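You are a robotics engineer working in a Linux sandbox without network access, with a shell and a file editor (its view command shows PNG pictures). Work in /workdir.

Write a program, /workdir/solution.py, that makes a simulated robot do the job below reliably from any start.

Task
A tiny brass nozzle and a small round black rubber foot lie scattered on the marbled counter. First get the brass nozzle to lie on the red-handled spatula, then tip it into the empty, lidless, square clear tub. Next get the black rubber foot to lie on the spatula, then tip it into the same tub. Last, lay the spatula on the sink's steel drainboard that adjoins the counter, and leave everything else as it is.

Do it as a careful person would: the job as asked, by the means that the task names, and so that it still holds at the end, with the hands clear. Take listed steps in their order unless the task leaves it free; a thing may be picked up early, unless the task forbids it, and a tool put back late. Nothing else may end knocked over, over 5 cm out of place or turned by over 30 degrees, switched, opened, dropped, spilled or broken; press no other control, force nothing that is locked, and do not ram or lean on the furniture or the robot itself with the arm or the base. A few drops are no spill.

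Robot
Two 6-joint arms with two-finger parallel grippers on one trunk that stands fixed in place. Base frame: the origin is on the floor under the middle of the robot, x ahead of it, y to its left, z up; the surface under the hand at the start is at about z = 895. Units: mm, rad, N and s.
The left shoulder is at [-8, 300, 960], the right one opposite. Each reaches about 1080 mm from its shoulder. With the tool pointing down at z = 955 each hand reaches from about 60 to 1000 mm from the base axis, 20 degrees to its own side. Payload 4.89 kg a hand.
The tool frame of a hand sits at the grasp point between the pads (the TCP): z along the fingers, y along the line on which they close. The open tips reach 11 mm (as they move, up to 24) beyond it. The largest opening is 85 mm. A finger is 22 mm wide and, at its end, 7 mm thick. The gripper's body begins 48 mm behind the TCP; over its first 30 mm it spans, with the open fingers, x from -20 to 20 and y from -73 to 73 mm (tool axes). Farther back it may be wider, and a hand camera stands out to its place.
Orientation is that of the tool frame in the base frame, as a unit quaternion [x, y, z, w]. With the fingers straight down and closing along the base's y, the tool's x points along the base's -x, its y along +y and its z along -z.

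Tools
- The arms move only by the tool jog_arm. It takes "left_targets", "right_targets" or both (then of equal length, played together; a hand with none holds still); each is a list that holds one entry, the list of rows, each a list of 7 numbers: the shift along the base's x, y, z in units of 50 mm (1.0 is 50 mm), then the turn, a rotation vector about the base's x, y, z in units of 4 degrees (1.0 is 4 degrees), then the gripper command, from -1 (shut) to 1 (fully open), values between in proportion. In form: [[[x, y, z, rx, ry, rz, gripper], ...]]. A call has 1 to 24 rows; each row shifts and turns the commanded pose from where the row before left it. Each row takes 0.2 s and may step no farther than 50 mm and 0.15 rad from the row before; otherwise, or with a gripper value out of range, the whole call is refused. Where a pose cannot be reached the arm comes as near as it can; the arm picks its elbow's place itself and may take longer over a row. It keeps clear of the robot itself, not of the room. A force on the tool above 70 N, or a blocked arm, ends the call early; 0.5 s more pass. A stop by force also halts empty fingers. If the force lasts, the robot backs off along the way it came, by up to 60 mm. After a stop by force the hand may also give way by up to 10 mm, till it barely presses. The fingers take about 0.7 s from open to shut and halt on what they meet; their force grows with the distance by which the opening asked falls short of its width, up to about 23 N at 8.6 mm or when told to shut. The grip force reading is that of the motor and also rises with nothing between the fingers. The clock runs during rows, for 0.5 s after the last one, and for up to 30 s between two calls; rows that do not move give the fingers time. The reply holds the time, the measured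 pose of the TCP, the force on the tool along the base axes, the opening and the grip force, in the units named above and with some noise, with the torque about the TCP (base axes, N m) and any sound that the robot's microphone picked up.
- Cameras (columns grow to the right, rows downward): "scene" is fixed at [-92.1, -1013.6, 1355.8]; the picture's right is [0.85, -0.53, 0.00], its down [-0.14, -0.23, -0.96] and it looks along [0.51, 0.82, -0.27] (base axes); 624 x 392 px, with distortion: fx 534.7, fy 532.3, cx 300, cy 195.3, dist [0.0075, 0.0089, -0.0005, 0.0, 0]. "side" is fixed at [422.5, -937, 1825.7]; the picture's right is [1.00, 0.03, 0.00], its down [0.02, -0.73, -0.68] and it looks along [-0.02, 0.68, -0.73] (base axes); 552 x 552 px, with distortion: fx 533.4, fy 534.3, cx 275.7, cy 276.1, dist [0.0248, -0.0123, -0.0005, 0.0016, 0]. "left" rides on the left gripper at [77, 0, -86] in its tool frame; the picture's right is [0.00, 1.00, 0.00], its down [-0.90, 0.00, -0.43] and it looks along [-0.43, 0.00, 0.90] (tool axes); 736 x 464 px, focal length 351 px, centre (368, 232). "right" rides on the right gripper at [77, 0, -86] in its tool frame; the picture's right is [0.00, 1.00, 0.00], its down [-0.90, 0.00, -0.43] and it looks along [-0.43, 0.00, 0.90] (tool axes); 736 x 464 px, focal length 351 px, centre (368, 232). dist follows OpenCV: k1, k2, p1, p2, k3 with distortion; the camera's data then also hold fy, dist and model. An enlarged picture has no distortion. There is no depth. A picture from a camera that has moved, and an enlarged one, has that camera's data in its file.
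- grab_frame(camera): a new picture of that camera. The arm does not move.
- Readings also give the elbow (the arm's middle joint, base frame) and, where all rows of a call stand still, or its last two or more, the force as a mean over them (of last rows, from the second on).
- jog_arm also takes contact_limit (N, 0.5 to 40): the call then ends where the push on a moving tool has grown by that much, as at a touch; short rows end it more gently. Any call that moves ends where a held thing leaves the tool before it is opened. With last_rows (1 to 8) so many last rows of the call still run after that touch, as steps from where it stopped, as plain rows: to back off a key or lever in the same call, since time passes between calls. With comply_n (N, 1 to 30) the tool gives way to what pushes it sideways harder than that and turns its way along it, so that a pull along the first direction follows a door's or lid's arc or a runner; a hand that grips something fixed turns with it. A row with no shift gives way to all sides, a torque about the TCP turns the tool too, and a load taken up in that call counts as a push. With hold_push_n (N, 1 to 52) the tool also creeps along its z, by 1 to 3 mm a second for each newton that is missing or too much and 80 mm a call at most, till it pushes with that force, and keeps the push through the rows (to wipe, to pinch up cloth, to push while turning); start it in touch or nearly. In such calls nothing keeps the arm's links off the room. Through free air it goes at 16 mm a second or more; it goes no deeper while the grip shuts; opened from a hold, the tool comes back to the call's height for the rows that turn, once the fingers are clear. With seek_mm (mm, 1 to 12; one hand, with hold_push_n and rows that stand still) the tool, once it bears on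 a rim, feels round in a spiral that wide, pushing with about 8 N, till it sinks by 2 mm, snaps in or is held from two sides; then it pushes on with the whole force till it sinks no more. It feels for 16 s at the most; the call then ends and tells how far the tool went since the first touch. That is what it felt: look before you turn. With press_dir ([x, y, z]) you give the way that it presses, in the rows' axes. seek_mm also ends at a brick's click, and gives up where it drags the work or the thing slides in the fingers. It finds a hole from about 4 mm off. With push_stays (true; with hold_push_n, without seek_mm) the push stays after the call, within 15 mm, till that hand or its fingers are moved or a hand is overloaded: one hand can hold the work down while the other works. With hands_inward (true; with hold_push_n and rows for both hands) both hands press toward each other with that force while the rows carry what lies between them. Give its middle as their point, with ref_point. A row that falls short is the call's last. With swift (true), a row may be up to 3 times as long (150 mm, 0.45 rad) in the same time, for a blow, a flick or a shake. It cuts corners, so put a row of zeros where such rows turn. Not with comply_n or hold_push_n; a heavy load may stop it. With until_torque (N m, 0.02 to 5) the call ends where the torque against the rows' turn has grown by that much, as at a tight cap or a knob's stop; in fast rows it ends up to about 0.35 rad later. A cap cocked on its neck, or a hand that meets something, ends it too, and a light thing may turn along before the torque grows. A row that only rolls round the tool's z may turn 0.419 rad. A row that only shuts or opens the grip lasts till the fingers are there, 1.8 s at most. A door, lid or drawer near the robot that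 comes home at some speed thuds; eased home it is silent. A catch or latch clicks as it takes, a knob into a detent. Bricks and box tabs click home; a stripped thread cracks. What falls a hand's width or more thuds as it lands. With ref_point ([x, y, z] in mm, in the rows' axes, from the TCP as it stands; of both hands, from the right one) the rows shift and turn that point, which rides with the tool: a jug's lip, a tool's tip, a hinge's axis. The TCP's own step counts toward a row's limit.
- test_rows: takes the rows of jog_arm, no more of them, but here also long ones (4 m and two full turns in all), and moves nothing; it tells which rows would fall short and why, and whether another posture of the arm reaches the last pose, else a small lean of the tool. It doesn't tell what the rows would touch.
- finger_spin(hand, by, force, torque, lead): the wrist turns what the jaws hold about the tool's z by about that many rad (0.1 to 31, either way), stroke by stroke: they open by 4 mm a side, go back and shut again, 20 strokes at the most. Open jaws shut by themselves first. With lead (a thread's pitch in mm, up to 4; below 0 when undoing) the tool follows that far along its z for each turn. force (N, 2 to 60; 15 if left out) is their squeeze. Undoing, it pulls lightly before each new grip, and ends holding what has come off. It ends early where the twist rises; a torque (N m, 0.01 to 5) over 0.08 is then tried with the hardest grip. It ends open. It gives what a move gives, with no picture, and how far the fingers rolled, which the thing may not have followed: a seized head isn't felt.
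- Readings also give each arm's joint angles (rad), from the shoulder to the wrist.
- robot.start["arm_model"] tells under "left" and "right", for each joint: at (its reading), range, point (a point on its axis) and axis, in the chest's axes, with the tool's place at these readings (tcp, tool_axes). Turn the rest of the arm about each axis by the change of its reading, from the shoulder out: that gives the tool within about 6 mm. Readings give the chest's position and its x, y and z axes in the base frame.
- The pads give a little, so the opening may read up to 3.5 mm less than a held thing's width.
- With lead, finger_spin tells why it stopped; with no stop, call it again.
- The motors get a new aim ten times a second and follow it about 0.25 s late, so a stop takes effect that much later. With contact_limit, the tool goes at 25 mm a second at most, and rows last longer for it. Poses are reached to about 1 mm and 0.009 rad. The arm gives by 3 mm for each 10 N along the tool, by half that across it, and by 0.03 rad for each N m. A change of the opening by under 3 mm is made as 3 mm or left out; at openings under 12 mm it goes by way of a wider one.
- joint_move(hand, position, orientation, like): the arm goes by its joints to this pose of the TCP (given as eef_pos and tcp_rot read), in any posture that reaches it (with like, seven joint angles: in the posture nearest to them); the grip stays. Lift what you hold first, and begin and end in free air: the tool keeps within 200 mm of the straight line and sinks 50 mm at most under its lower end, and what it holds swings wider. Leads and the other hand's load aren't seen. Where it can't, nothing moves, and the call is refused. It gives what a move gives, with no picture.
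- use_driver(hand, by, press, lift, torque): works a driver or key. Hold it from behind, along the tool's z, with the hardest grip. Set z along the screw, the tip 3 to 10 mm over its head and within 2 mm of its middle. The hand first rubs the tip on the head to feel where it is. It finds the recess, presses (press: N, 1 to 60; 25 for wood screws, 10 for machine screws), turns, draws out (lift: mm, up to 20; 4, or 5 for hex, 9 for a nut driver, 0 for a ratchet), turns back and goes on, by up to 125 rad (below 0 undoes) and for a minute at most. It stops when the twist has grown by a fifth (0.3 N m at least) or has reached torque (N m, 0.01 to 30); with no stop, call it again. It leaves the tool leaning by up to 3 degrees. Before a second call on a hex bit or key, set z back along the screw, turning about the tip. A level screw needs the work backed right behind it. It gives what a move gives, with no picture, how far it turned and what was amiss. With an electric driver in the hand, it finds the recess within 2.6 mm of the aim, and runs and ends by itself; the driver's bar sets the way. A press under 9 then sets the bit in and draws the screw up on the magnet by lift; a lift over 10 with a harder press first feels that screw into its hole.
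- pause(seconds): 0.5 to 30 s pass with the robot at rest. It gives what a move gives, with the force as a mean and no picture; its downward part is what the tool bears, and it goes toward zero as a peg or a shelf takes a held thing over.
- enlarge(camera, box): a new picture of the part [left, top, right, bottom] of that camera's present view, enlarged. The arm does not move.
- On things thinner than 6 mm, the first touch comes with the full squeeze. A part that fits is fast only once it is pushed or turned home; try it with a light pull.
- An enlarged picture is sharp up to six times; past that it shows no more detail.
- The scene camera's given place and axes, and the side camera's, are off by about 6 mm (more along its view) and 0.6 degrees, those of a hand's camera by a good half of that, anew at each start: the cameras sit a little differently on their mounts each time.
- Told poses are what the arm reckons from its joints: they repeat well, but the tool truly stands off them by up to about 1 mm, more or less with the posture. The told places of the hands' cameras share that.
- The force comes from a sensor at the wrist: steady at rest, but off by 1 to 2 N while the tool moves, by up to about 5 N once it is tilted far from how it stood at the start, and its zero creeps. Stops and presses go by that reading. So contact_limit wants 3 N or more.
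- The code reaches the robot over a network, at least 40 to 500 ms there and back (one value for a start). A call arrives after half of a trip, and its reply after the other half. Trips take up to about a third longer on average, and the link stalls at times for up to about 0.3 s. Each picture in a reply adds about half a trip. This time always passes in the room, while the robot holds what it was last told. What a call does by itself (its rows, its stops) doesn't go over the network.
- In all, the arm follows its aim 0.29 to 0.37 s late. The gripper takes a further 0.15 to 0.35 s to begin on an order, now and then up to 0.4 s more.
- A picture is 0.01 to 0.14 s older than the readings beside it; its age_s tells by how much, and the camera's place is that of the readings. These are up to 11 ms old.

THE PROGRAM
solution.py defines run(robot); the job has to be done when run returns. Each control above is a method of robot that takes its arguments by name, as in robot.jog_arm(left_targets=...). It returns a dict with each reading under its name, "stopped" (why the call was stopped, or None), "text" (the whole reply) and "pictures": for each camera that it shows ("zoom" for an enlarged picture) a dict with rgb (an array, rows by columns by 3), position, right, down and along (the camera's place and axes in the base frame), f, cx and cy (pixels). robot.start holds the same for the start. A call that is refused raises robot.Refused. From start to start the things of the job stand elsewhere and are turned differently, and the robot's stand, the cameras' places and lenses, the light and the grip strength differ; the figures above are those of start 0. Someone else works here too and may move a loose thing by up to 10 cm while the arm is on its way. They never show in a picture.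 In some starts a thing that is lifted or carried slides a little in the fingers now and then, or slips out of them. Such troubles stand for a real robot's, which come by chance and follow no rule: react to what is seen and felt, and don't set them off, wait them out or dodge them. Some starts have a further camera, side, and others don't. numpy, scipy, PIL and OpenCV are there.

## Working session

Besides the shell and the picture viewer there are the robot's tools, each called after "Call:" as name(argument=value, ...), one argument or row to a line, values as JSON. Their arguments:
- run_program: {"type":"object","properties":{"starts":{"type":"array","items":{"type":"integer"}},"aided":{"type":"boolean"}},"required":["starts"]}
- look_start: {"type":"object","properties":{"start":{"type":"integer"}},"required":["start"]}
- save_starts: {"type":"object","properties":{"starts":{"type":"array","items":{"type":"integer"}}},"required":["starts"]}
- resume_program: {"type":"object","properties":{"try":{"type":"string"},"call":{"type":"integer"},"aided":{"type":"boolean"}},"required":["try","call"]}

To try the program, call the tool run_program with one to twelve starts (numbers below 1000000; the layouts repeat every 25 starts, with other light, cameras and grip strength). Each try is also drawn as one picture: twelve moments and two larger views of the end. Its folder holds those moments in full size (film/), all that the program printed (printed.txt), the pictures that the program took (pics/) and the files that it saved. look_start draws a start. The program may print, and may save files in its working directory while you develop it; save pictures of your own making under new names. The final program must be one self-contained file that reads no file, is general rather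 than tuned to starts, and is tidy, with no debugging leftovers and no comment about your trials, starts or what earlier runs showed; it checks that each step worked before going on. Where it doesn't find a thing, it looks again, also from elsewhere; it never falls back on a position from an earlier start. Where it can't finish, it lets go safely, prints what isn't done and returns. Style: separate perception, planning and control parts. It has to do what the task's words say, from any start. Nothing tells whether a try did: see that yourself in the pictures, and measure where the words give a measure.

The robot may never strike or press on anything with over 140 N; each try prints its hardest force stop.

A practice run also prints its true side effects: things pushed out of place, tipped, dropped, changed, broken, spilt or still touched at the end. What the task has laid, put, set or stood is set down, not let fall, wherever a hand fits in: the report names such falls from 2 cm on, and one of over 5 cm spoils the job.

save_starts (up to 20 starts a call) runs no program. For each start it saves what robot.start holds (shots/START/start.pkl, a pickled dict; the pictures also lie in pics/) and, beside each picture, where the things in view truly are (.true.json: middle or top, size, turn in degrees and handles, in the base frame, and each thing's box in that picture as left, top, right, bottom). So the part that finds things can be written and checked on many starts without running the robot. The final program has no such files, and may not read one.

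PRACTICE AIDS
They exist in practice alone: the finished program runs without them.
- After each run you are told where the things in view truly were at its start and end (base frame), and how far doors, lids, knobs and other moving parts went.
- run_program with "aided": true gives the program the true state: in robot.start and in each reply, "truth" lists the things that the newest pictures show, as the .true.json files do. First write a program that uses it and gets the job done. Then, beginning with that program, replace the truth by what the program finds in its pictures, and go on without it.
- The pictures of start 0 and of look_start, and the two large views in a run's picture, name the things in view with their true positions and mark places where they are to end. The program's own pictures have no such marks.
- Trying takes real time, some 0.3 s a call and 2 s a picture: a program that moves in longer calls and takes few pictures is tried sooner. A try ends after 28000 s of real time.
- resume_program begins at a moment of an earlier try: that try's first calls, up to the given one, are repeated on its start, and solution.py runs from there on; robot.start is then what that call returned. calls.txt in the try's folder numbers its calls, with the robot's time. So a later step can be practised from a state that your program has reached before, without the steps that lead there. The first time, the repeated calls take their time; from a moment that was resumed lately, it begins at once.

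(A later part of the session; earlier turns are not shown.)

```bash
cd /workdir; ls; ls src runs; wc -l src/*; cat build.sh drop.sh
```

```text
build.sh
dbg.py
dev.py
drop.sh
exp_common.py
geo.py
lib.py
mont.py
pics
runs
sc.py
shots
slips.py
solution.py
src
start0
summ.py
t_body.py
t_cal.py
t_counter.py
t_elbow.py
t_find.py
t_foot.py
t_foot2.py
t_plan.py
t_rim.py
t_rim2.py
t_slope.py
t_slope2.py
t_space.py
t_steel.py
t_watch.py
t_world.py
tmp
runs:
003_start0
004_start0
005_start0
005_start1
005_start10
005_start11
005_start13
005_start16
005_start17
005_start18
005_start2
005_start24
005_start4
005_start7
006_start19
006_start25
006_start36
006_start41
006_start43
006_start49
007_start0
007_start1
008_start10
008_start11
008_start12
008_start13
008_start2
008_start3
008_start4
008_start5
008_start6
008_start7
008_start8
008_start9
009_start11
009_start13
009_start14
009_start15
009_start16
009_start17
009_start18
009_start19
009_start20
009_start6
009_start7
009_start8
010_start13
011_start13
012_start13
012_start14
012_start18
012_start21
012_start22
012_start23
012_start24
012_start27
012_start33
012_start37
012_start38
012_start54
013_start0
013_start1
013_start10
013_start14
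013_start15
013_start17
013_start20
013_start23
013_start3
013_start5
013_start6
013_start9

src:
dev_drop.py
dev_tail.py
p0_head.py
p1_view.py
p2_find.py
p3_counter.py
p4_plan.py
p5_control.py
p6_job.py
   45 src/dev_drop.py
   57 src/dev_tail.py
  142 src/p0_head.py
  209 src/p1_view.py
  257 src/p2_find.py
  176 src/p3_counter.py
  467 src/p4_plan.py
  138 src/p5_control.py
  231 src/p6_job.py
 1722 total
#!/bin/bash
cd /workdir
cat src/p[0-6]_*.py > lib.py
if [ "$1" = dev ]; then cat lib.py src/dev_tail.py > solution.py; else cp lib.py solution.py; fi
#!/bin/bash
# drop.sh "kinds" look seed
cd /workdir; ./build.sh dev
(echo "DROP_KINDS = '$1'.split(); DROP_LOOK = $2; DROP_SEED = $3"; cat src/dev_drop.py) >> solution.py
```

```bash
cd /workdir; cat src/p0_head.py src/p1_view.py
```

```text
"""Tip the brass nozzle and the rubber foot into the clear tub with the spatula.

The right hand does the work: it sets each part on the spatula's blade, takes
the handle, tips the part into the tub and at last lays the spatula on the
drainboard.  The left hand only lends its camera.  Units are mm, rad and N,
in the robot's base frame.

After some shared geometry come perception, planning, control and the job.
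"""
import itertools
from dataclasses import dataclass, replace

import cv2
import numpy as np
from scipy import ndimage, optimize, stats
from scipy.spatial.transform import Rotation

UP = np.array([0.0, 0.0, 1.0])
NOMINAL_COUNTER_Z = 895.0
DRAINBOARD_DEPTH = 23.0

# The spatula, measured along its axis from the middle of the red handle.
HANDLE_LENGTH, HANDLE_WIDTH, HANDLE_HEIGHT = 174.0, 17.0, 9.0
BLADE_ROOT, BLADE_TIP, BLADE_WIDTH, BLADE_HEIGHT = 79.0, 163.0, 52.0, 8.0
LOAD_POINT = np.array([124.0, 0.0, BLADE_HEIGHT])

# The tub: half sizes of its rim's outer lip, of its opening and of its floor.
TUB_HEIGHT, TUB_CORNER = 125.0, 21.0
TUB_LIP = np.array([80.5, 70.5])
TUB_OPENING = np.array([73.5, 63.5])
TUB_FLOOR = np.array([63.0, 53.0])

FULLY_OPEN = 85.0


class Setback(Exception):
    """A step did not work out; the job looks again and goes on from what it sees."""


def unit(angle):
    """The level unit vector with this heading."""
    return np.stack([np.cos(angle), np.sin(angle), np.zeros_like(angle, float)], axis=-1)


def wrap(angle):
    return (angle + np.pi) % (2 * np.pi) - np.pi


def at_height(point, z):
    return np.array([point[0], point[1], z], float)


def level_distance(a, b):
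    return np.linalg.norm((np.asarray(a) - b)[..., :2], axis=-1)


def turned(vectors):
    """The rotation matrices of these rotation vectors."""
    vectors = np.array(vectors, float)
    return Rotation.from_rotvec(vectors.reshape(-1, 3)).as_matrix().reshape(vectors.shape + (3,))


def combinations(*choices):
    """All combinations of the choices, as one array for each of them."""
    return np.array(list(itertools.product(*choices)), float).T


class Pose:
    """A frame, or a stack of frames: the origin and, as columns, the axes."""

    def __init__(self, place, axes):
        shape = np.broadcast_shapes(np.shape(place)[:-1], np.shape(axes)[:-2])
        self.place = np.array(np.broadcast_to(place, shape + (3,)), float)
        self.axes = np.array(np.broadcast_to(axes, shape + (3, 3)), float)

    @classmethod
    def level(cls, place, heading):
        """The pose of a thing that lies flat, with its origin on its underside."""
        return cls(place, turned(np.multiply.outer(heading, UP)))

    @property
    def heading(self):
        return np.arctan2(self.axes[..., 1, 0], self.axes[..., 0, 0])

    def __getitem__(self, index):
        return Pose(self.place[index], self.axes[index])

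    def __matmul__(self, other):
        return Pose(self.place + (self.axes @ other.place[..., None])[..., 0],
                    self.axes @ other.axes)

    def inverse(self):
        axes = np.swapaxes(self.axes, -1, -2)
        return Pose(-(axes @ self.place[..., None])[..., 0], axes)

    def shifted(self, shift):
        return Pose(self.place + shift, self.axes)

    def raised(self, height):
        return self.shifted(np.multiply.outer(height, UP))

    def backed(self, distance):
        """A hand's pose drawn back along its fingers."""
        return self.shifted(-distance * self.axes[..., 2])

    def to_base(self, points):
        place = self.place[..., None, :] if self.place.ndim > 1 else self.place
        return place + np.asarray(points, float) @ np.swapaxes(self.axes, -1, -2)

    def to_own(self, points):
        return (np.asarray(points, float) - self.place) @ self.axes


def spatula_balls():
    """Balls (x, y, z, radius) along the handle and round the blade."""
    handle = [(x, 0, HANDLE_HEIGHT / 2, 9) for x in np.linspace(-80, BLADE_ROOT, 12)]
    edge = BLADE_WIDTH / 2 - 4
    sides = [(x, y, BLADE_HEIGHT / 2, 5) for x in np.linspace(BLADE_ROOT + 4, BLADE_TIP - 4, 8)
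             for y in (-edge, edge)]
    tip = [(BLADE_TIP - 4, y, BLADE_HEIGHT / 2, 5) for y in (-edge / 2, 0, edge / 2)]
    return np.array(handle + sides + tip, float)


@dataclass(frozen=True, eq=False)
class Thing:
    """One of the things that are handled.

    `balls` cover it, in its own frame.  The fingers come down with `opening`.
    `pinches` are tried in turn: the fingertips' height over its underside,
    and the least and the greatest width that tell of a sound grip there.
    """
    name: str
    balls: np.ndarray
    opening: float
    pinches: tuple


NOZZLE = Thing("brass nozzle", np.array([[0.0, 0, 11, 12]]), 38.0, ((9.5, 7, 14), (1.0, 7, 26)))
FOOT = Thing("rubber foot", np.array([[0.0, 0, 7, 14]]), 46.0, ((7.0, 11, 31), (1.0, 7, 31)))
SPATULA = Thing("spatula", spatula_balls(), 34.0, ((0.7, 13, 22),))


# =============================================================================
# Perception
# =============================================================================

CAMERA_PLACE = np.array([77.0, 0.0, -86.0])
CAMERA_AXES = np.array([[0.0, 1.0, 0.0], [-0.9028, 0.0, -0.43], [-0.43, 0.0, 0.9028]])
CAMERA_F, CAMERA_CENTRE = 351.3, np.array([368.0, 232.0])
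# Where the open gripper shows in its own camera's picture (left half, pixels).
GRIPPER_OUTLINE = np.array([
    [-40, 430], [20, 385], [120, 362], [150, 335], [195, 290], [222, 272], [262, 274],
    [270, 345], [240, 420], [245, 445], [368, 445], [368, 500], [-40, 500]], float)


@dataclass
class Grid:
    """A level raster: rows run along the base's x, columns along its y."""
    corner: np.ndarray
    shape: tuple
    cell: float

    @classmethod
    def spanning(cls, low, high, cell):
        low, high = np.array(low[:2], float), np.array(high[:2], float)
        return cls(low, tuple(np.ceil((high - low) / cell).astype(int) + 1), cell)

    @classmethod
    def around(cls, point, radius, cell):
        return cls.spanning(np.array(point[:2]) - radius, np.array(point[:2]) + radius, cell)

    def place(self, index):
        return self.corner + np.asarray(index, float) * self.cell

    def index(self, points):
        return (np.asarray(points, float)[..., :2] - self.corner) / self.cell

    def cells(self, z):
        places = self.place(np.moveaxis(np.indices(self.shape), 0, -1))
        return np.dstack([places, np.full(self.shape, z)])

    def sample(self, raster, points):
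        index = np.moveaxis(self.index(points), -1, 0)
        values = ndimage.map_coordinates(raster, index.reshape(2, -1), order=1, mode="nearest")
        return values.reshape(index.shape[1:])


SURVEY_GRID = Grid.spanning([150, -850], [950, 350], 2.0)


class View:
    """A picture from the camera of a fully open hand, and its geometry.

    `mount` is the error of the camera's mounting in the tool's axes: a shift
    and a rotation vector.
    """

    def __init__(self, picture, side, tool_axes, mount):
        self.picture, self.side, self.tool_axes = picture, side, tool_axes
        self.rgb = np.asarray(picture["rgb"], np.float32)
        self.grey = self.rgb.mean(axis=2)
        self.f, self.centre = picture["f"], np.array([picture["cx"], picture["cy"]]) - 0.5
        self.told_axes = np.array([picture[k] for k in ("right", "down", "along")], float)
        self.clear = self._beside_gripper()
        self.set_mount(mount)

    def set_mount(self, mount):
        self.origin = np.asarray(self.picture["position"], float) + self.tool_axes @ mount[:3]
        self.axes = self.told_axes @ turned(self.tool_axes @ mount[3:]).T

    def _beside_gripper(self):
        clear = np.ones(self.grey.shape, np.uint8)
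        for mirror in (1, -1):
            slopes = (GRIPPER_OUTLINE - CAMERA_CENTRE) * [mirror, 1] / CAMERA_F
            rays = np.c_[slopes, np.ones(len(slopes))] @ CAMERA_AXES @ self.tool_axes.T
            seen = rays @ self.told_axes.T
            pixels = self.centre + self.f * seen[:, :2] / np.maximum(seen[:, 2:], 0.05)
            cv2.fillPoly(clear, [pixels.round().astype(np.int32)], 0)
        return clear

    def hide(self, centres, radii):
        """Mark what these balls cover in the picture as hidden."""
        for centre, radius in zip(centres, radii):
            size = self.pixel_size(centre)
            if size * self.f > radius:
                middle = np.clip(self.project(centre), -20000, 20000)
                cv2.circle(self.clear, tuple(map(int, middle)), int(radius / size), 0, -1)

    def project(self, points):
        seen = (np.asarray(points, float) - self.origin) @ self.axes.T
        return self.centre + self.f * seen[..., :2] / np.maximum(seen[..., 2:], 1.0)

    def rays(self, pixels):
        slopes = (np.asarray(pixels, float) - self.centre) / self.f
        return slopes @ self.axes[:2] + self.axes[2]

    def on_plane(self, pixels, z):
        rays = self.rays(pixels)
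        return self.origin + rays * (z - self.origin[2]) / np.minimum(rays[..., 2:], -1e-3)

    def shows(self, points):
        """Whether these points lie in the picture and are not hidden."""
        return self.sample(self.clear, points)

    def sample(self, mask, points):
        """Whether these points show where the mask, which is as large as the picture, is set."""
        pixels = self.project(points).reshape(-1, 2)
        inside = ndimage.map_coordinates(mask.astype(np.uint8), pixels.T[::-1], order=0, cval=0)
        return inside.reshape(np.shape(points)[:-1]) > 0

    def pixel_size(self, point):
        return float((np.asarray(point) - self.origin) @ self.axes[2]) / self.f

    def footprint(self, z):
        """A grid over the part of the plane z that the picture shows well."""
        return Grid.around(self.on_plane(self.centre, z), 400.0, 1.25)

    def rectify(self, image, grid, z):
        """The image as it lies on the level plane z, and where it is valid."""
        steps = np.array([[0, grid.cell, 0], [grid.cell, 0, 0],
                          at_height(grid.corner, z) - self.origin]).T
        lens = np.array([[self.f, 0, self.centre[0]], [0, self.f, self.centre[1]], [0, 0, 1]])
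        homography, size = lens @ self.axes @ steps, grid.shape[::-1]
        flat = cv2.warpPerspective(image, homography, size, borderMode=cv2.BORDER_REPLICATE,
                                   flags=cv2.INTER_LINEAR | cv2.WARP_INVERSE_MAP)
        valid = cv2.warpPerspective(self.clear, homography, size,
                                    flags=cv2.INTER_NEAREST | cv2.WARP_INVERSE_MAP)
        rows, columns = np.ogrid[:grid.shape[0], :grid.shape[1]]
        ahead = homography[2, 0] * columns + homography[2, 1] * rows + homography[2, 2] > 1.0
        return flat, (valid > 0) & ahead


def blur(image, sigma):
    return cv2.GaussianBlur(np.asarray(image, np.float32), (0, 0), sigma)


def disc(radius):
    return cv2.getStructuringElement(cv2.MORPH_ELLIPSE, (2 * int(round(radius)) + 1,) * 2)


def morph(mask, operation, radius):
    return cv2.morphologyEx(mask.astype(np.uint8), operation, disc(radius)) > 0


def texture(view, grid, z):
    """The fine pattern on the plane z, freed of shading and exposure."""
    flat, valid = view.rectify(np.log(view.grey + 8.0), grid, z)
    fine = blur(flat, 1.5 / grid.cell)
    return fine - blur(flat, 7.0 / grid.cell), morph(valid, cv2.MORPH_ERODE, 6.0 / grid.cell)


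def peak_offset(before, peak, after):
    return 0.5 * (before - after) / min(before - 2 * peak + after, -1e-9)


def match_patches(first, second, grid, half=16, search=12):
    """Pairs of places at which two textures show the same patch of marble."""
    (image_a, valid_a), (image_b, valid_b) = first, second
    reach, pairs = half + search, []
    usable = ndimage.minimum_filter(valid_a & valid_b, 2 * half + 9, mode="constant")
    for row in range(reach, grid.shape[0] - reach, half + 4):
        for column in range(reach, grid.shape[1] - reach, half + 4):
            if not usable[row, column]:
                continue
            patch = image_a[row - half:row + half + 1, column - half:column + half + 1]
            field = image_b[row - reach:row + reach + 1, column - reach:column + reach + 1]
            score = cv2.matchTemplate(field, patch, cv2.TM_CCOEFF_NORMED)
            i, j = np.unravel_index(score.argmax(), score.shape)
            if score[i, j] < 0.8 or not (0 < i < 2 * search and 0 < j < 2 * search):
                continue
            across, along = score[i - 1:i + 2, j], score[i, j - 1:j + 2]
            if score[i, j] - max(across[[0, 2]].mean(), along[[0, 2]].mean()) < 0.02:
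                continue
            shift = np.array([i + peak_offset(*across), j + peak_offset(*along)]) - search
            pairs.append([grid.place([row, column]), grid.place([row, column] + shift)])
    return np.array(pairs).reshape(-1, 2, 2)


def calibrate(views, grid):
    """Each camera's mounting error and the counter's height, from the marble.

    They are chosen so that the pattern lies at the same place in all views.
    """
    nominal = np.r_[np.zeros(12), NOMINAL_COUNTER_Z]
    spread = np.r_[([4.0] * 3 + [0.008] * 3) * 2, 0.1]

    def apply(trial):
        mounts = {"right": trial[:6], "left": trial[6:12]}
        for view in views:
            view.set_mount(mounts[view.side])
        return mounts, float(trial[12])

    def misfit(trial):
        _, z = apply(trial)
        gaps = [(a.on_plane(in_a, z) - b.on_plane(in_b, z))[:, :2].ravel()
                for a, in_a, b, in_b in matches]
        return np.concatenate(gaps + [(trial - nominal) / spread])

    state = nominal
    for _ in range(2):
        _, level = apply(state)
        textures = [texture(view, grid, level) for view in views]
        matches = []
        for (a, on_a), (b, on_b) in itertools.combinations(zip(views, textures), 2):
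            pairs = match_patches(on_a, on_b, grid)
            points = np.concatenate([pairs, np.full((len(pairs), 2, 1), level)], axis=2)
            matches.append((a, a.project(points[:, 0]), b, b.project(points[:, 1])))
        state = optimize.least_squares(misfit, state, loss="soft_l1", x_scale=spread).x
    return apply(state)
```

```bash
cd /workdir; cat src/p2_find.py
```

```text
def rounded_outline(half, z, count=96):
    """Points round a level rounded rectangle with the tub's corners."""
    angles = np.linspace(0, 2 * np.pi, count, endpoint=False)
    rays = np.stack([np.cos(angles), np.sin(angles)], axis=1)
    reach = np.full(count, half.max() * 1.5)
    for _ in range(12):
        reach -= rounded_distance(rays * reach[:, None], half)
    return np.c_[rays * reach[:, None], np.full(count, z)]


def rounded_distance(points, half):
    """Level distance from such a rectangle's outline, negative inside it."""
    beyond = np.abs(points[..., :2]) - (half - TUB_CORNER)
    return (np.linalg.norm(np.maximum(beyond, 0), axis=-1)
            + np.minimum(beyond.max(axis=-1), 0) - TUB_CORNER)


LIP_OUTLINE = rounded_outline(TUB_LIP, TUB_HEIGHT - 1.0)
FLOOR_OUTLINE = rounded_outline(TUB_FLOOR, 2.0)


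def plastic_edges(view, near):
    """Thin lines that are bluer than what is round them, as clear plastic's edges are."""
    width = max(3.0 / view.pixel_size(near), 2.0)
    blue = blur(np.log(view.rgb[..., 2] + 10) - np.log(view.rgb[..., 0] + 10), 0.35 * width)
    blue = np.clip(128 + 500 * (blue - np.median(blue)), 0, 255)
    round_about = cv2.medianBlur(blue.round().astype(np.uint8), 2 * int(2.5 * width) + 1)
    return np.clip((blue - round_about) / 15.0, -1, 1).astype(np.float32)


def outline_score(view, edges, outline):
    """Mean edge strength along the outline; what is hidden counts as little."""
    shown = view.shows(outline)
    values = ndimage.map_coordinates(edges, view.project(outline).T[::-1], order=1)
    return float(values[shown].sum() / max(shown.sum(), 0.5 * len(outline)))


def tub_guesses(views, grid, z, count=3):
    """The placements whose lip best matches the edges at the height of the tub's rim."""
    total, seen = np.zeros(grid.shape, np.float32), np.zeros(grid.shape, np.float32)
    for view in views:
        edges = plastic_edges(view, view.on_plane(view.centre, z + TUB_HEIGHT))
        flat, valid = view.rectify(edges, grid, z + TUB_HEIGHT - 1.0)
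        total += flat * valid
        seen += valid
    evidence = blur(total / np.maximum(seen, 1), 1.5 / grid.cell)
    half = int(110 / grid.cell)
    best, headings = np.full(grid.shape, -1.0, np.float32), np.zeros(grid.shape)
    for heading in np.radians(np.arange(0, 180, 3)):
        kernel = np.zeros((2 * half + 1,) * 2, np.float32)
        lip = Pose.level(np.zeros(3), heading).to_base(LIP_OUTLINE)[:, :2] / grid.cell
        cv2.polylines(kernel, [(lip[:, ::-1] + half).round().astype(np.int32)], True, 1.0)
        score = cv2.filter2D(evidence, -1, kernel / kernel.sum(), borderType=cv2.BORDER_CONSTANT)
        headings[score > best] = heading
        best = np.maximum(best, score)
    guesses = []
    for _ in range(count):
        row, column = np.unravel_index(best.argmax(), best.shape)
        guesses.append(Pose.level(at_height(grid.place([row, column]), z), headings[row, column]))
        cv2.circle(best, (int(column), int(row)), int(30 / grid.cell), -1.0, -1)
    return guesses


def fit_tub(view, near, radius):
    """The tub within `radius` of `near` that best fits the view, and how well it does."""
    edges = plastic_edges(view, near + TUB_HEIGHT * UP)

    def score(trial):
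        tub = Pose.level(at_height(trial, near[2]), trial[2] / 80.0)
        return (0.75 * outline_score(view, edges, tub.to_base(LIP_OUTLINE))
                + 0.25 * outline_score(view, edges, tub.to_base(FLOOR_OUTLINE)))

    fits = []
    for guess in tub_guesses([view], Grid.around(near, radius + 110, 2.0), near[2], 2):
        start = np.r_[guess.place[:2], 80.0 * guess.heading]
        simplex = start + np.vstack([np.zeros(3), 2.0 * np.eye(3)])
        fits.append(optimize.minimize(lambda trial: -score(trial), start, method="Nelder-Mead",
                                      options={"initial_simplex": simplex, "xatol": 0.1}))
    best = min(fits, key=lambda fit: fit.fun)
    return Pose.level(at_height(best.x, near[2]), best.x[2] / 80.0), -best.fun


def find_tub(views, grid, z):
    """The tub, fitted in the view that looks down on it most steeply; None if there is none."""
    fits = [(None, 0.45)]
    for guess in tub_guesses(views, grid, z):
        showing = [view for view in views if view.shows(guess.to_base(LIP_OUTLINE)).mean() > 0.8]
        if showing:
            steepest = min(showing, key=lambda view: level_distance(view.origin, guess.place))
            fits.append(fit_tub(steepest, guess.place, 15.0))
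    return max(fits, key=lambda fit: fit[1])[0]


def colours(view):
    """Logarithms of red, green and blue, with the light's colour cast taken out."""
    logs = np.log(view.rgb + 6.0)
    cast = np.median((logs - logs[..., 1:2])[view.clear > 0][::7], axis=0)
    return logs - cast


def redness(view):
    logs = colours(view)
    return logs[..., 0] - logs[..., 1]


def blobs(mask):
    """The row and column indices of each connected part of the mask."""
    labels, _ = ndimage.label(mask)
    return [np.argwhere(labels[box] == k + 1) + [box[0].start, box[1].start]
            for k, box in enumerate(ndimage.find_objects(labels))]


def principal_axes(points):
    """Heading of the points' longest spread, and how many times longer than wide it is."""
    variances, vectors = np.linalg.eigh(np.cov(points.T) + 1e-6 * np.eye(2))
    return np.arctan2(vectors[1, 1], vectors[0, 1]), np.sqrt(variances[1] / variances[0])


def blade_likeness(view, spatula):
    """How plain and white the blade of this spatula would be; 0 where it is hidden."""
    along, across = np.meshgrid(np.arange(92, 152, 2.0), np.arange(-20, 21, 2.0))
    face = spatula.to_base(np.stack([along, across, np.full_like(along, BLADE_HEIGHT)], axis=-1))
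    shown = view.shows(face)
    if shown.mean() < 0.6:
        return 0.0
    pixels = np.moveaxis(view.project(face), -1, 0)[::-1]
    shade = np.log(ndimage.map_coordinates(view.grey, pixels, order=1) + 6.0)
    detail = np.abs(blur(shade, 1.0) - ndimage.median_filter(shade, 11))[shown]
    white = np.log(np.percentile(view.grey[view.clear > 0][::7], 70) + 6.0)
    dimness = max(white - np.median(shade[shown]) - 0.25, 0.0)
    return float(-np.log(np.percentile(detail, 60) / 0.008 + 0.1) - 4.0 * dimness)


def find_spatula(view, grid, z, expected=None):
    """The spatula lying flat on the plane z, and the length of handle that shows."""
    red, valid = view.rectify(redness(view), grid, z + HANDLE_HEIGHT / 2)
    for cells in sorted(blobs((red > 0.55) & valid), key=len, reverse=True)[:3]:
        if len(cells) * grid.cell ** 2 < 40 * HANDLE_WIDTH:
            break
        points = grid.place(cells)
        (_, _), sides, angle = cv2.minAreaRect(points.astype(np.float32))
        heading = np.radians(angle) + (np.pi / 2 if sides[1] > sides[0] else 0.0)
        if min(sides) > 2 * HANDLE_WIDTH or max(sides) > HANDLE_LENGTH + 25:
            continue
        if max(sides) > 0.8 * HANDLE_LENGTH:
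            heading = principal_axes(points)[0]
        middle = at_height(points.mean(axis=0), z)
        along = (points - middle[:2]) @ unit(heading)[:2]
        ends = np.array([along.min(), along.max()])
        whole = view.shows(middle + 4 * UP + (ends + [-8, 8])[:, None] * unit(heading))
        if not whole.any() or (whole.all() and np.ptp(ends) < HANDLE_LENGTH - 15):
            continue
        centres = ends + np.array([1, -1]) * HANDLE_LENGTH / 2
        centre = middle + centres[whole].mean() * unit(heading)
        options = [Pose.level(centre, heading + turn) for turn in (0.0, np.pi)]
        likeness = [blade_likeness(view, option) + 9.0 * is_near(option, expected, 15.0, 0.15)
                    for option in options]
        if abs(likeness[0] - likeness[1]) > 0.4:
            return options[int(np.argmax(likeness))], float(np.ptp(ends))
    return None, 0.0


def red_points(views, z):
    """Points in the space over the plane z that are red in nearly all views that show them."""
    masks = [(redness(view) > 0.55) & (view.clear > 0) for view in views]
    pixels = [3 * np.argwhere(mask[::3, ::3])[:, ::-1] for mask in masks]
    points = np.concatenate([view.on_plane(red, z + height) for view, red in zip(views, pixels)
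                             for height in np.arange(-10.0, 250.0, 3.0)])
    votes = sum(view.sample(mask, points).astype(int) for view, mask in zip(views, masks))
    return points[(votes >= 3) & (votes >= sum(view.shows(points) for view in views) - 1)]


def spatulas_along(points):
    """The spatula's two poses, end for end, if these points make up its whole handle."""
    for reach in (60.0, 30.0, 20.0):
        if len(points) < 200:
            return []
        centre = points.mean(axis=0)
        axis = np.linalg.eigh(np.cov(points.T))[1][:, -1]
        points = points[np.linalg.norm(np.cross(points - centre, axis), axis=1) < reach]
    ends = np.percentile((points - centre) @ axis, [0.2, 99.8])
    if abs(np.ptp(ends) - HANDLE_LENGTH) > 22.0:
        return []
    return [Pose.level(centre + ends.mean() * axis, np.arctan2(way[1], way[0]))
            @ Pose(np.zeros(3), turned([0.0, -np.arcsin(way[2]), 0.0]))
            @ Pose(-HANDLE_HEIGHT / 2 * UP, np.eye(3)) for way in (axis, -axis)]


def shows_handle(view, spatula):
    """Whether the view shows red all along this spatula's handle."""
    handle = spatula.to_base(np.linspace([-70, 0, HANDLE_HEIGHT], [70, 0, HANDLE_HEIGHT], 30))
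    shown = handle[view.shows(handle)]
    return len(shown) > 5 and view.sample(redness(view) > 0.35, shown).mean() > 0.7


def is_near(pose, other, distance, angle):
    return bool(other is not None and level_distance(pose.place, other.place) < distance
                and abs(wrap(pose.heading - other.heading)) < angle)


def handle_slope(view, hand):
    """The angle of the held handle about the line on which the fingers close, or None.

    It points to the row of the picture at which its width would vanish.
    """
    red = morph(redness(view) > 0.35, cv2.MORPH_OPEN, 2)
    widths = np.bincount(max(blobs(red), key=len, default=np.zeros((0, 2), int))[:, 0])
    rows = np.flatnonzero(widths)[20:-20]
    if len(rows) < 120:
        return None
    line = stats.siegelslopes(widths[rows], (rows - view.centre[1]) / view.f)
    way = (line[0] * view.axes[2] - line[1] * view.axes[1]) @ hand.axes
    return np.arctan2(-way[2], way[0])


def small_blobs(mask, grid, areas):
    """The mask's compact blobs with an area in this range, each as a mask of its own."""
    for cells in blobs(mask):
        if areas[0] < len(cells) * grid.cell ** 2 < areas[1] and principal_axes(cells)[1] < 2.4:
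            blob = np.zeros(mask.shape, bool)
            blob[tuple(cells.T)] = True
            yield blob


def middle_of(blob, grid, z):
    return at_height(grid.place(np.argwhere(blob).mean(axis=0)), z)


def find_nozzle(view, grid, z):
    """Small brass-coloured blobs on the plane z, and how yellow they are."""
    logs, valid = view.rectify(colours(view), grid, z + 8.0)
    yellow, red = logs[..., 1] - logs[..., 2], logs[..., 0] - logs[..., 1]
    mask = morph((yellow > 0.25) & (red > 0.04) & (red < 0.5) & valid, cv2.MORPH_CLOSE, 2 / grid.cell)
    return [(middle_of(blob, grid, z), np.median(yellow[blob]))
            for blob in small_blobs(mask, grid, (110, 700))]


def find_foot(view, grid, z):
    """Small black blobs on the plane z, and how well they stand out.

    The marble's blots are paler and have blurred edges.
    """
    shade, valid = view.rectify(np.log(view.rgb.max(axis=2) + 6.0), grid, z + 5.0)
    white = blur(cv2.dilate(blur(shade, 3 / grid.cell), disc(24 / grid.cell)), 8 / grid.cell)
    mask = morph((white - shade > 0.8) & valid, cv2.MORPH_OPEN, 3 / grid.cell)
    found = []
    for blob in small_blobs(mask, grid, (160, 1100)):
        inner, outer = (morph(blob, cv2.MORPH_DILATE, reach / grid.cell) for reach in (2, 6))
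        black = np.median(shade[morph(blob, cv2.MORPH_ERODE, 1)])
        contrast = np.median(white[blob]) + np.percentile(shade[outer & ~inner], 25) - 2 * black
        if valid[inner].all() and contrast > 2.05:
            found.append((middle_of(blob, grid, z), contrast))
    return found


PART_FINDERS = {NOZZLE: find_nozzle, FOOT: find_foot}
```

```bash
cd /workdir; cat src/p3_counter.py; cat src/p5_control.py
```

```text
# The marble goes on up the backsplash, so the counter looks this much deeper than it is.
BACKSPLASH_BLEED = 9.0


def pattern_agreement(views, grid, z):
    """For each cell, how well the steepest view of it agrees with another on the plane z.

    It is high on bare marble alone: the pattern must vary both ways, which
    leaves out straight edges.
    """
    cells = grid.cells(z)
    slopes, valids, slants = [], [], []
    for view in views:
        pattern, valid = texture(view, grid, z)
        slopes.append(np.array(np.gradient(pattern)) * valid)
        valids.append(valid)
        slants.append(np.where(valid, level_distance(cells, view.origin), np.inf))
    steepest, window = np.argmin(slants, axis=0), 9.0 / grid.cell
    best = np.zeros(grid.shape, np.float32)
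    for i, j in itertools.combinations(range(len(views)), 2):
        both = valids[i] & valids[j]
        wanted = both & ((steepest == i) | (steepest == j))
        if wanted.any():
            (ax, ay), (bx, by) = slopes[i] * both, slopes[j] * both
            ways = [(ax, bx), (ay, by), (ax + ay, bx + by), (ax - ay, bx - by)]
            agreement = np.min([2 * blur(a * b, window) / (blur(a * a + b * b, window) + 2e-5)
                                for a, b in ways], axis=0)
            best = np.maximum(best, agreement * wanted)
    return best


def signed_distance(mask, cell):
    """Distance to the mask's edge, positive inside it."""
    return (ndimage.distance_transform_edt(mask) - ndimage.distance_transform_edt(~mask)) * cell


def largest_blob(mask, what):
    if not mask.any():
        raise Setback(f"the {what} is not in sight")
    largest = np.zeros(mask.shape, bool)
    largest[tuple(max(blobs(mask), key=len).T)] = True
    return largest


class Counter:
    """The marbled counter: its outline, and where unknown things stand on it."""

    def __init__(self, views, grid, z, tub):
        self.grid, self.z = grid, z
        marble = morph(pattern_agreement(views, grid, z) > 0.5, cv2.MORPH_OPEN, 8 / grid.cell)
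        marble = morph(marble, cv2.MORPH_CLOSE, 12 / grid.cell)
        bare = largest_blob(morph(marble, cv2.MORPH_OPEN, 30 / grid.cell), "counter")

        cells = grid.cells(z)
        x, y = cells[..., 0], cells[..., 1]
        self.front = float(x[bare].min())
        backs = np.where(bare, x, -np.inf).max(axis=0)[bare.any(axis=0)]
        lefts = np.where(bare, y, -np.inf).max(axis=1)[bare.any(axis=1)]
        self.back = np.percentile(backs, 75) - BACKSPLASH_BLEED
        self.left = np.percentile(lefts, 75)

        unexplained = ~bare & (rounded_distance(tub.to_own(cells), TUB_LIP) > 35)
        clutter = morph(unexplained & (self.inside(cells) > 0), cv2.MORPH_OPEN, 45 / grid.cell)
        clutter[:, 0] = True
        self._to_clutter = -signed_distance(clutter, grid.cell)

    def inside(self, points):
        """How far the points lie within the counter's edges."""
        x, y = points[..., 0], points[..., 1]
        return np.minimum(np.minimum(x - self.front, self.back - x), self.left - y)

    def to_clutter(self, points):
        """Level distance to what is no part of the job, or was not seen."""
        return self.grid.sample(self._to_clutter, points)


class Drainboard:
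    """The plain, patternless stretch of steel to the left of the counter."""

    def __init__(self, views, counter):
        self.z = counter.z - DRAINBOARD_DEPTH
        self.grid = grid = Grid.spanning([counter.front, counter.left],
                                         [counter.back, counter.left + 560], 2.0)
        roughness = np.full(grid.shape, np.inf, np.float32)
        for view in views:
            pattern, valid = texture(view, grid, self.z)
            rough = np.sqrt(blur(pattern ** 2 * valid, 5.0 / grid.cell))
            roughness = np.minimum(roughness, np.where(valid, rough, np.inf))
        plain = morph(roughness < 0.02, cv2.MORPH_CLOSE, 6 / grid.cell)
        plain = np.pad(morph(plain, cv2.MORPH_OPEN, 50 / grid.cell)[1:-1, 1:-1], 1)
        self._inside = signed_distance(largest_blob(plain, "drainboard"), grid.cell)

    def inside(self, points):
        """How far the points lie within its edges."""
        return self.grid.sample(self._inside, points)


class World:
    """What is known of the scene; `poses` has None for a thing that is lost or held."""

    def __init__(self, views):
        self.mounts, z = calibrate(views, SURVEY_GRID)
        overhead = [view for view in views if view.side == "right"]
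        self.tub = find_tub(overhead, SURVEY_GRID, z)
        if self.tub is None:
            raise Setback("the tub is not in sight")
        self.counter = Counter(overhead, SURVEY_GRID, z, self.tub)
        self.drainboard = Drainboard(views, self.counter)
        self.poses = dict.fromkeys((SPATULA, NOZZLE, FOOT))
        for thing in self.poses:
            self.poses[thing] = self.search(thing, overhead)

    def in_tub(self, point):
        return rounded_distance(self.tub.to_own(point), TUB_FLOOR) < 0

    def on_blade(self, point, margin=0.0):
        if self.poses[SPATULA] is None:
            return False
        along, across, _ = self.poses[SPATULA].to_own(point)
        return (BLADE_ROOT + margin < along < BLADE_TIP - margin
                and abs(across) < BLADE_WIDTH / 2 - margin)

    def ground(self, point):
        """The height of the counter or the drainboard under this point."""
        return self.drainboard.z if self.drainboard.inside(point) > -20 else self.counter.z

    def sightings(self, thing, view, grid):
        """Poses at which the view may show the thing, each with a weight."""
        levels = {self.ground(corner) for corner in grid.cells(0.0)[::40, ::40].reshape(-1, 3)}
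        if thing is SPATULA:
            found = [find_spatula(view, grid, z, self.poses[SPATULA]) for z in levels]
            return [(pose, length) for pose, length in found
                    if pose is not None and self.ground(pose.place) == pose.place[2]]
        found = [(place, strength) for z in levels
                 for place, strength in PART_FINDERS[thing](view, grid, z)
                 if self.ground(place) == z
                 and max(self.counter.inside(place), self.drainboard.inside(place)) > 5]
        return [(Pose.level(self._settled(place, view), 0.0), weight) for place, weight in found]

    def _settled(self, place, view):
        """A part's place, allowing for the blade's height if it lies on that."""
        higher = view.on_plane(view.project(place), place[2] + BLADE_HEIGHT)
        return higher if self.on_blade(higher) else place

    def sight(self, thing, view):
        """The thing's pose, if the view shows it not far from where it was; else None."""
        found = self.sightings(thing, view, Grid.around(self.poses[thing].place, 230.0, 1.25))
        return max(found, key=lambda sighting: sighting[1])[0] if found else None

    def search(self, thing, views):
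        """The thing's pose on which these views agree best, or None."""
        found = [(pose, weight, level_distance(view.origin, pose.place)) for view in views
                 for pose, weight in self.sightings(thing, view, view.footprint(self.counter.z))]

        def merit(sighting):
            pose, weight, slant = sighting
            votes = sum(vote for other, vote, _ in found if is_near(other, pose, 20.0, 0.3))
            return votes + weight - 0.001 * slant

        return max(found, key=merit)[0] if found else None

    def watch_tub(self, view):
        """Follow the tub if it has been moved; tells whether the view shows where it is."""
        if view.shows(self.tub.to_base(LIP_OUTLINE)).mean() < 0.5:
            return False
        tub, score = fit_tub(view, self.tub.place, 120.0)
        if score < 0.3:
            return False
        # Being nearly square, the tub fits almost as well a quarter turn further on.
        tub = Pose.level(tub.place, self.tub.heading + wrap(4 * (tub.heading - self.tub.heading)) / 4)
        blur_of_view = 4.0 + 0.015 * level_distance(view.origin, tub.place)
        if not is_near(tub, self.tub, blur_of_view, blur_of_view / 60):
            self.tub = tub
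        return True


# =============================================================================
# Control
# =============================================================================

ROWS_PER_CALL, ROW_SHIFT, ROW_TURN = 24, 50.0, np.radians(4.0)
FREE_PACE, CARRY_PACE, TIP_PACE = (45.0, 0.14), (24.0, 0.1), (12.0, 0.05)
TOUCH_FORCE, TIP_FORCE = 3.0, 10.0
EMPTY_WIDTH = 4.0


class Link:
    """The robot, and the newest readings of both arms."""

    def __init__(self, robot):
        self.robot = robot
        self.limbs = {side: Limb(side) for side in ("right", "left")}
        self._note(robot.start)

    def call(self, tool, **arguments):
        try:
            reply = getattr(self.robot, tool)(**arguments)
        except self.robot.Refused as refusal:
            raise Setback(f"{tool} was refused: {refusal}") from refusal
        if "right_eef_pos" in reply:
            self._note(reply)
        return reply

    def _note(self, reply):
        for side, limb in self.limbs.items():
            axes = Rotation.from_quat(reply[f"{side}_tcp_rot"]).as_matrix()
            limb.pose = Pose(reply[f"{side}_eef_pos"], axes)
            limb.opening = reply[f"{side}_gripper_width"]


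class Hand:
    """Moves one arm, works its fingers and takes its pictures."""

    def __init__(self, link, side):
        self.link, self.limb = link, link.limbs[side]
        self.asked_opening = FULLY_OPEN

    def look(self, mount, box=None):
        side = self.limb.side
        if box is None:
            picture = self.link.call("grab_frame", camera=side)["pictures"][side]
        else:
            picture = self.link.call("enlarge", camera=side, box=box)["pictures"]["zoom"]
        return View(picture, side, self.limb.pose.axes, mount)

    def _play(self, poses, **limits):
        """Pass through the poses, one a row; tells why that was stopped, if it was."""
        limb = self.limb
        places = np.vstack([limb.pose.place, poses.place])
        axes = np.concatenate([limb.pose.axes[None], poses.axes])
        turns = Rotation.from_matrix(axes[1:] @ np.swapaxes(axes[:-1], 1, 2)).as_rotvec()
        grip = np.full(len(turns), 2 * self.asked_opening / FULLY_OPEN - 1)
        rows = np.c_[np.diff(places, axis=0) / ROW_SHIFT, turns / ROW_TURN, grip].tolist()
        for first in range(0, len(rows), ROWS_PER_CALL):
            targets = {f"{limb.side}_targets": [rows[first:first + ROWS_PER_CALL]]}
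            stopped = self.link.call("jog_arm", **targets, **limits)["stopped"]
            if limb.held and limb.opening < EMPTY_WIDTH:
                raise Setback(f"the {limb.held.name} slipped out of the fingers")
            if stopped:
                return stopped
        return None

    def follow(self, corners):
        """Go straight from each of these states to the next."""
        poses = hand_pose(spaced(corners, *(CARRY_PACE if self.limb.held else FREE_PACE)))
        stopped = self._play(poses[1:] if len(poses.place) > 1 else poses)
        if stopped:
            self.limb.knocks += (Posture(self.limb.side, self.limb.pose).centres,)
            raise Setback(stopped)
        if np.linalg.norm(self.limb.pose.place - poses.place[-1]) > 8.0:
            raise Setback(f"the {self.limb.side} hand fell short of its goal")

    def go(self, pose):
        self.follow([self.limb.state(self.limb.pose), self.limb.state(pose)])

    def sweep(self, states):
        """Pass gently through these close states without halting, and stop at any knock."""
        dense = spaced([self.limb.state(self.limb.pose), *states], *TIP_PACE)
        moving = np.abs(np.diff(dense, axis=0)).max(axis=1) > 0
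        stopped = self._play(hand_pose(dense[1:][moving]), contact_limit=TIP_FORCE)
        if stopped:
            raise Setback(stopped)

    def open_to(self, opening):
        self.asked_opening = opening
        self._play(self.limb.pose[None])

    def touch(self, pose, way, early, late):
        """Go along `way` until something is felt, at most `late` beyond the pose.

        The last `early` mm before the pose are crept.  Tells how far short of
        the pose the touch came, or None if there was none.
        """
        ahead = (pose.place - self.limb.pose.place) @ way
        distances = np.r_[np.arange(ahead, early, -3.0), np.arange(min(early, ahead), -late, -1.0)]
        if not self._play(pose.shifted(-distances[:, None] * way), contact_limit=TOUCH_FORCE):
            return None
        return (pose.place - self.limb.pose.place) @ way

    def pinch(self, thing, pose, grasp):
        """Feel for the ground beside the thing, which lies at `pose`, and take it."""
        self.asked_opening = thing.opening
        short = self.touch(grasp, grasp.axes[:, 2], early=5.0, late=5.0) or 0.0
        if short > 5.5:
            raise Setback(f"the fingers met something above the {thing.name}")
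        grasp, pose = grasp.backed(short), pose.raised(short)
        growth = fingertip_reach(0) - fingertip_reach(thing.opening)
        self.go(grasp.backed(6.0))
        for height, narrowest, widest in thing.pinches:
            self.go(grasp.backed(height + growth))
            self.open_to(0.0)
            if narrowest < self.limb.opening < widest:
                self.limb.held, self.limb.hold = thing, pose.inverse() @ self.limb.pose
                return
            self.open_to(thing.opening)
        raise Setback(f"the fingers missed the {thing.name}")

    def set_down(self, pose, early=7.0, late=14.0):
        """Lower the held thing till it bears, and let go; tells where it was left."""
        if self.touch(pose, -UP, early, late) is None:
            raise Setback(f"nothing was felt under the {self.limb.held.name}")
        left_at = self.limb.pose @ self.limb.hold.inverse()
        self.release()
        return Pose.level(left_at.place, left_at.heading)

    def release(self):
        """Open the fingers, draw them back, and open them fully."""
        opening = self.limb.held.opening if self.limb.held else max(self.limb.opening, 40.0)
        self.limb.held = self.limb.hold = None
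        self.open_to(min(opening, FULLY_OPEN))
        self.go(self.limb.pose.backed(LOW_HOVER))
        self.open_to(FULLY_OPEN)
```

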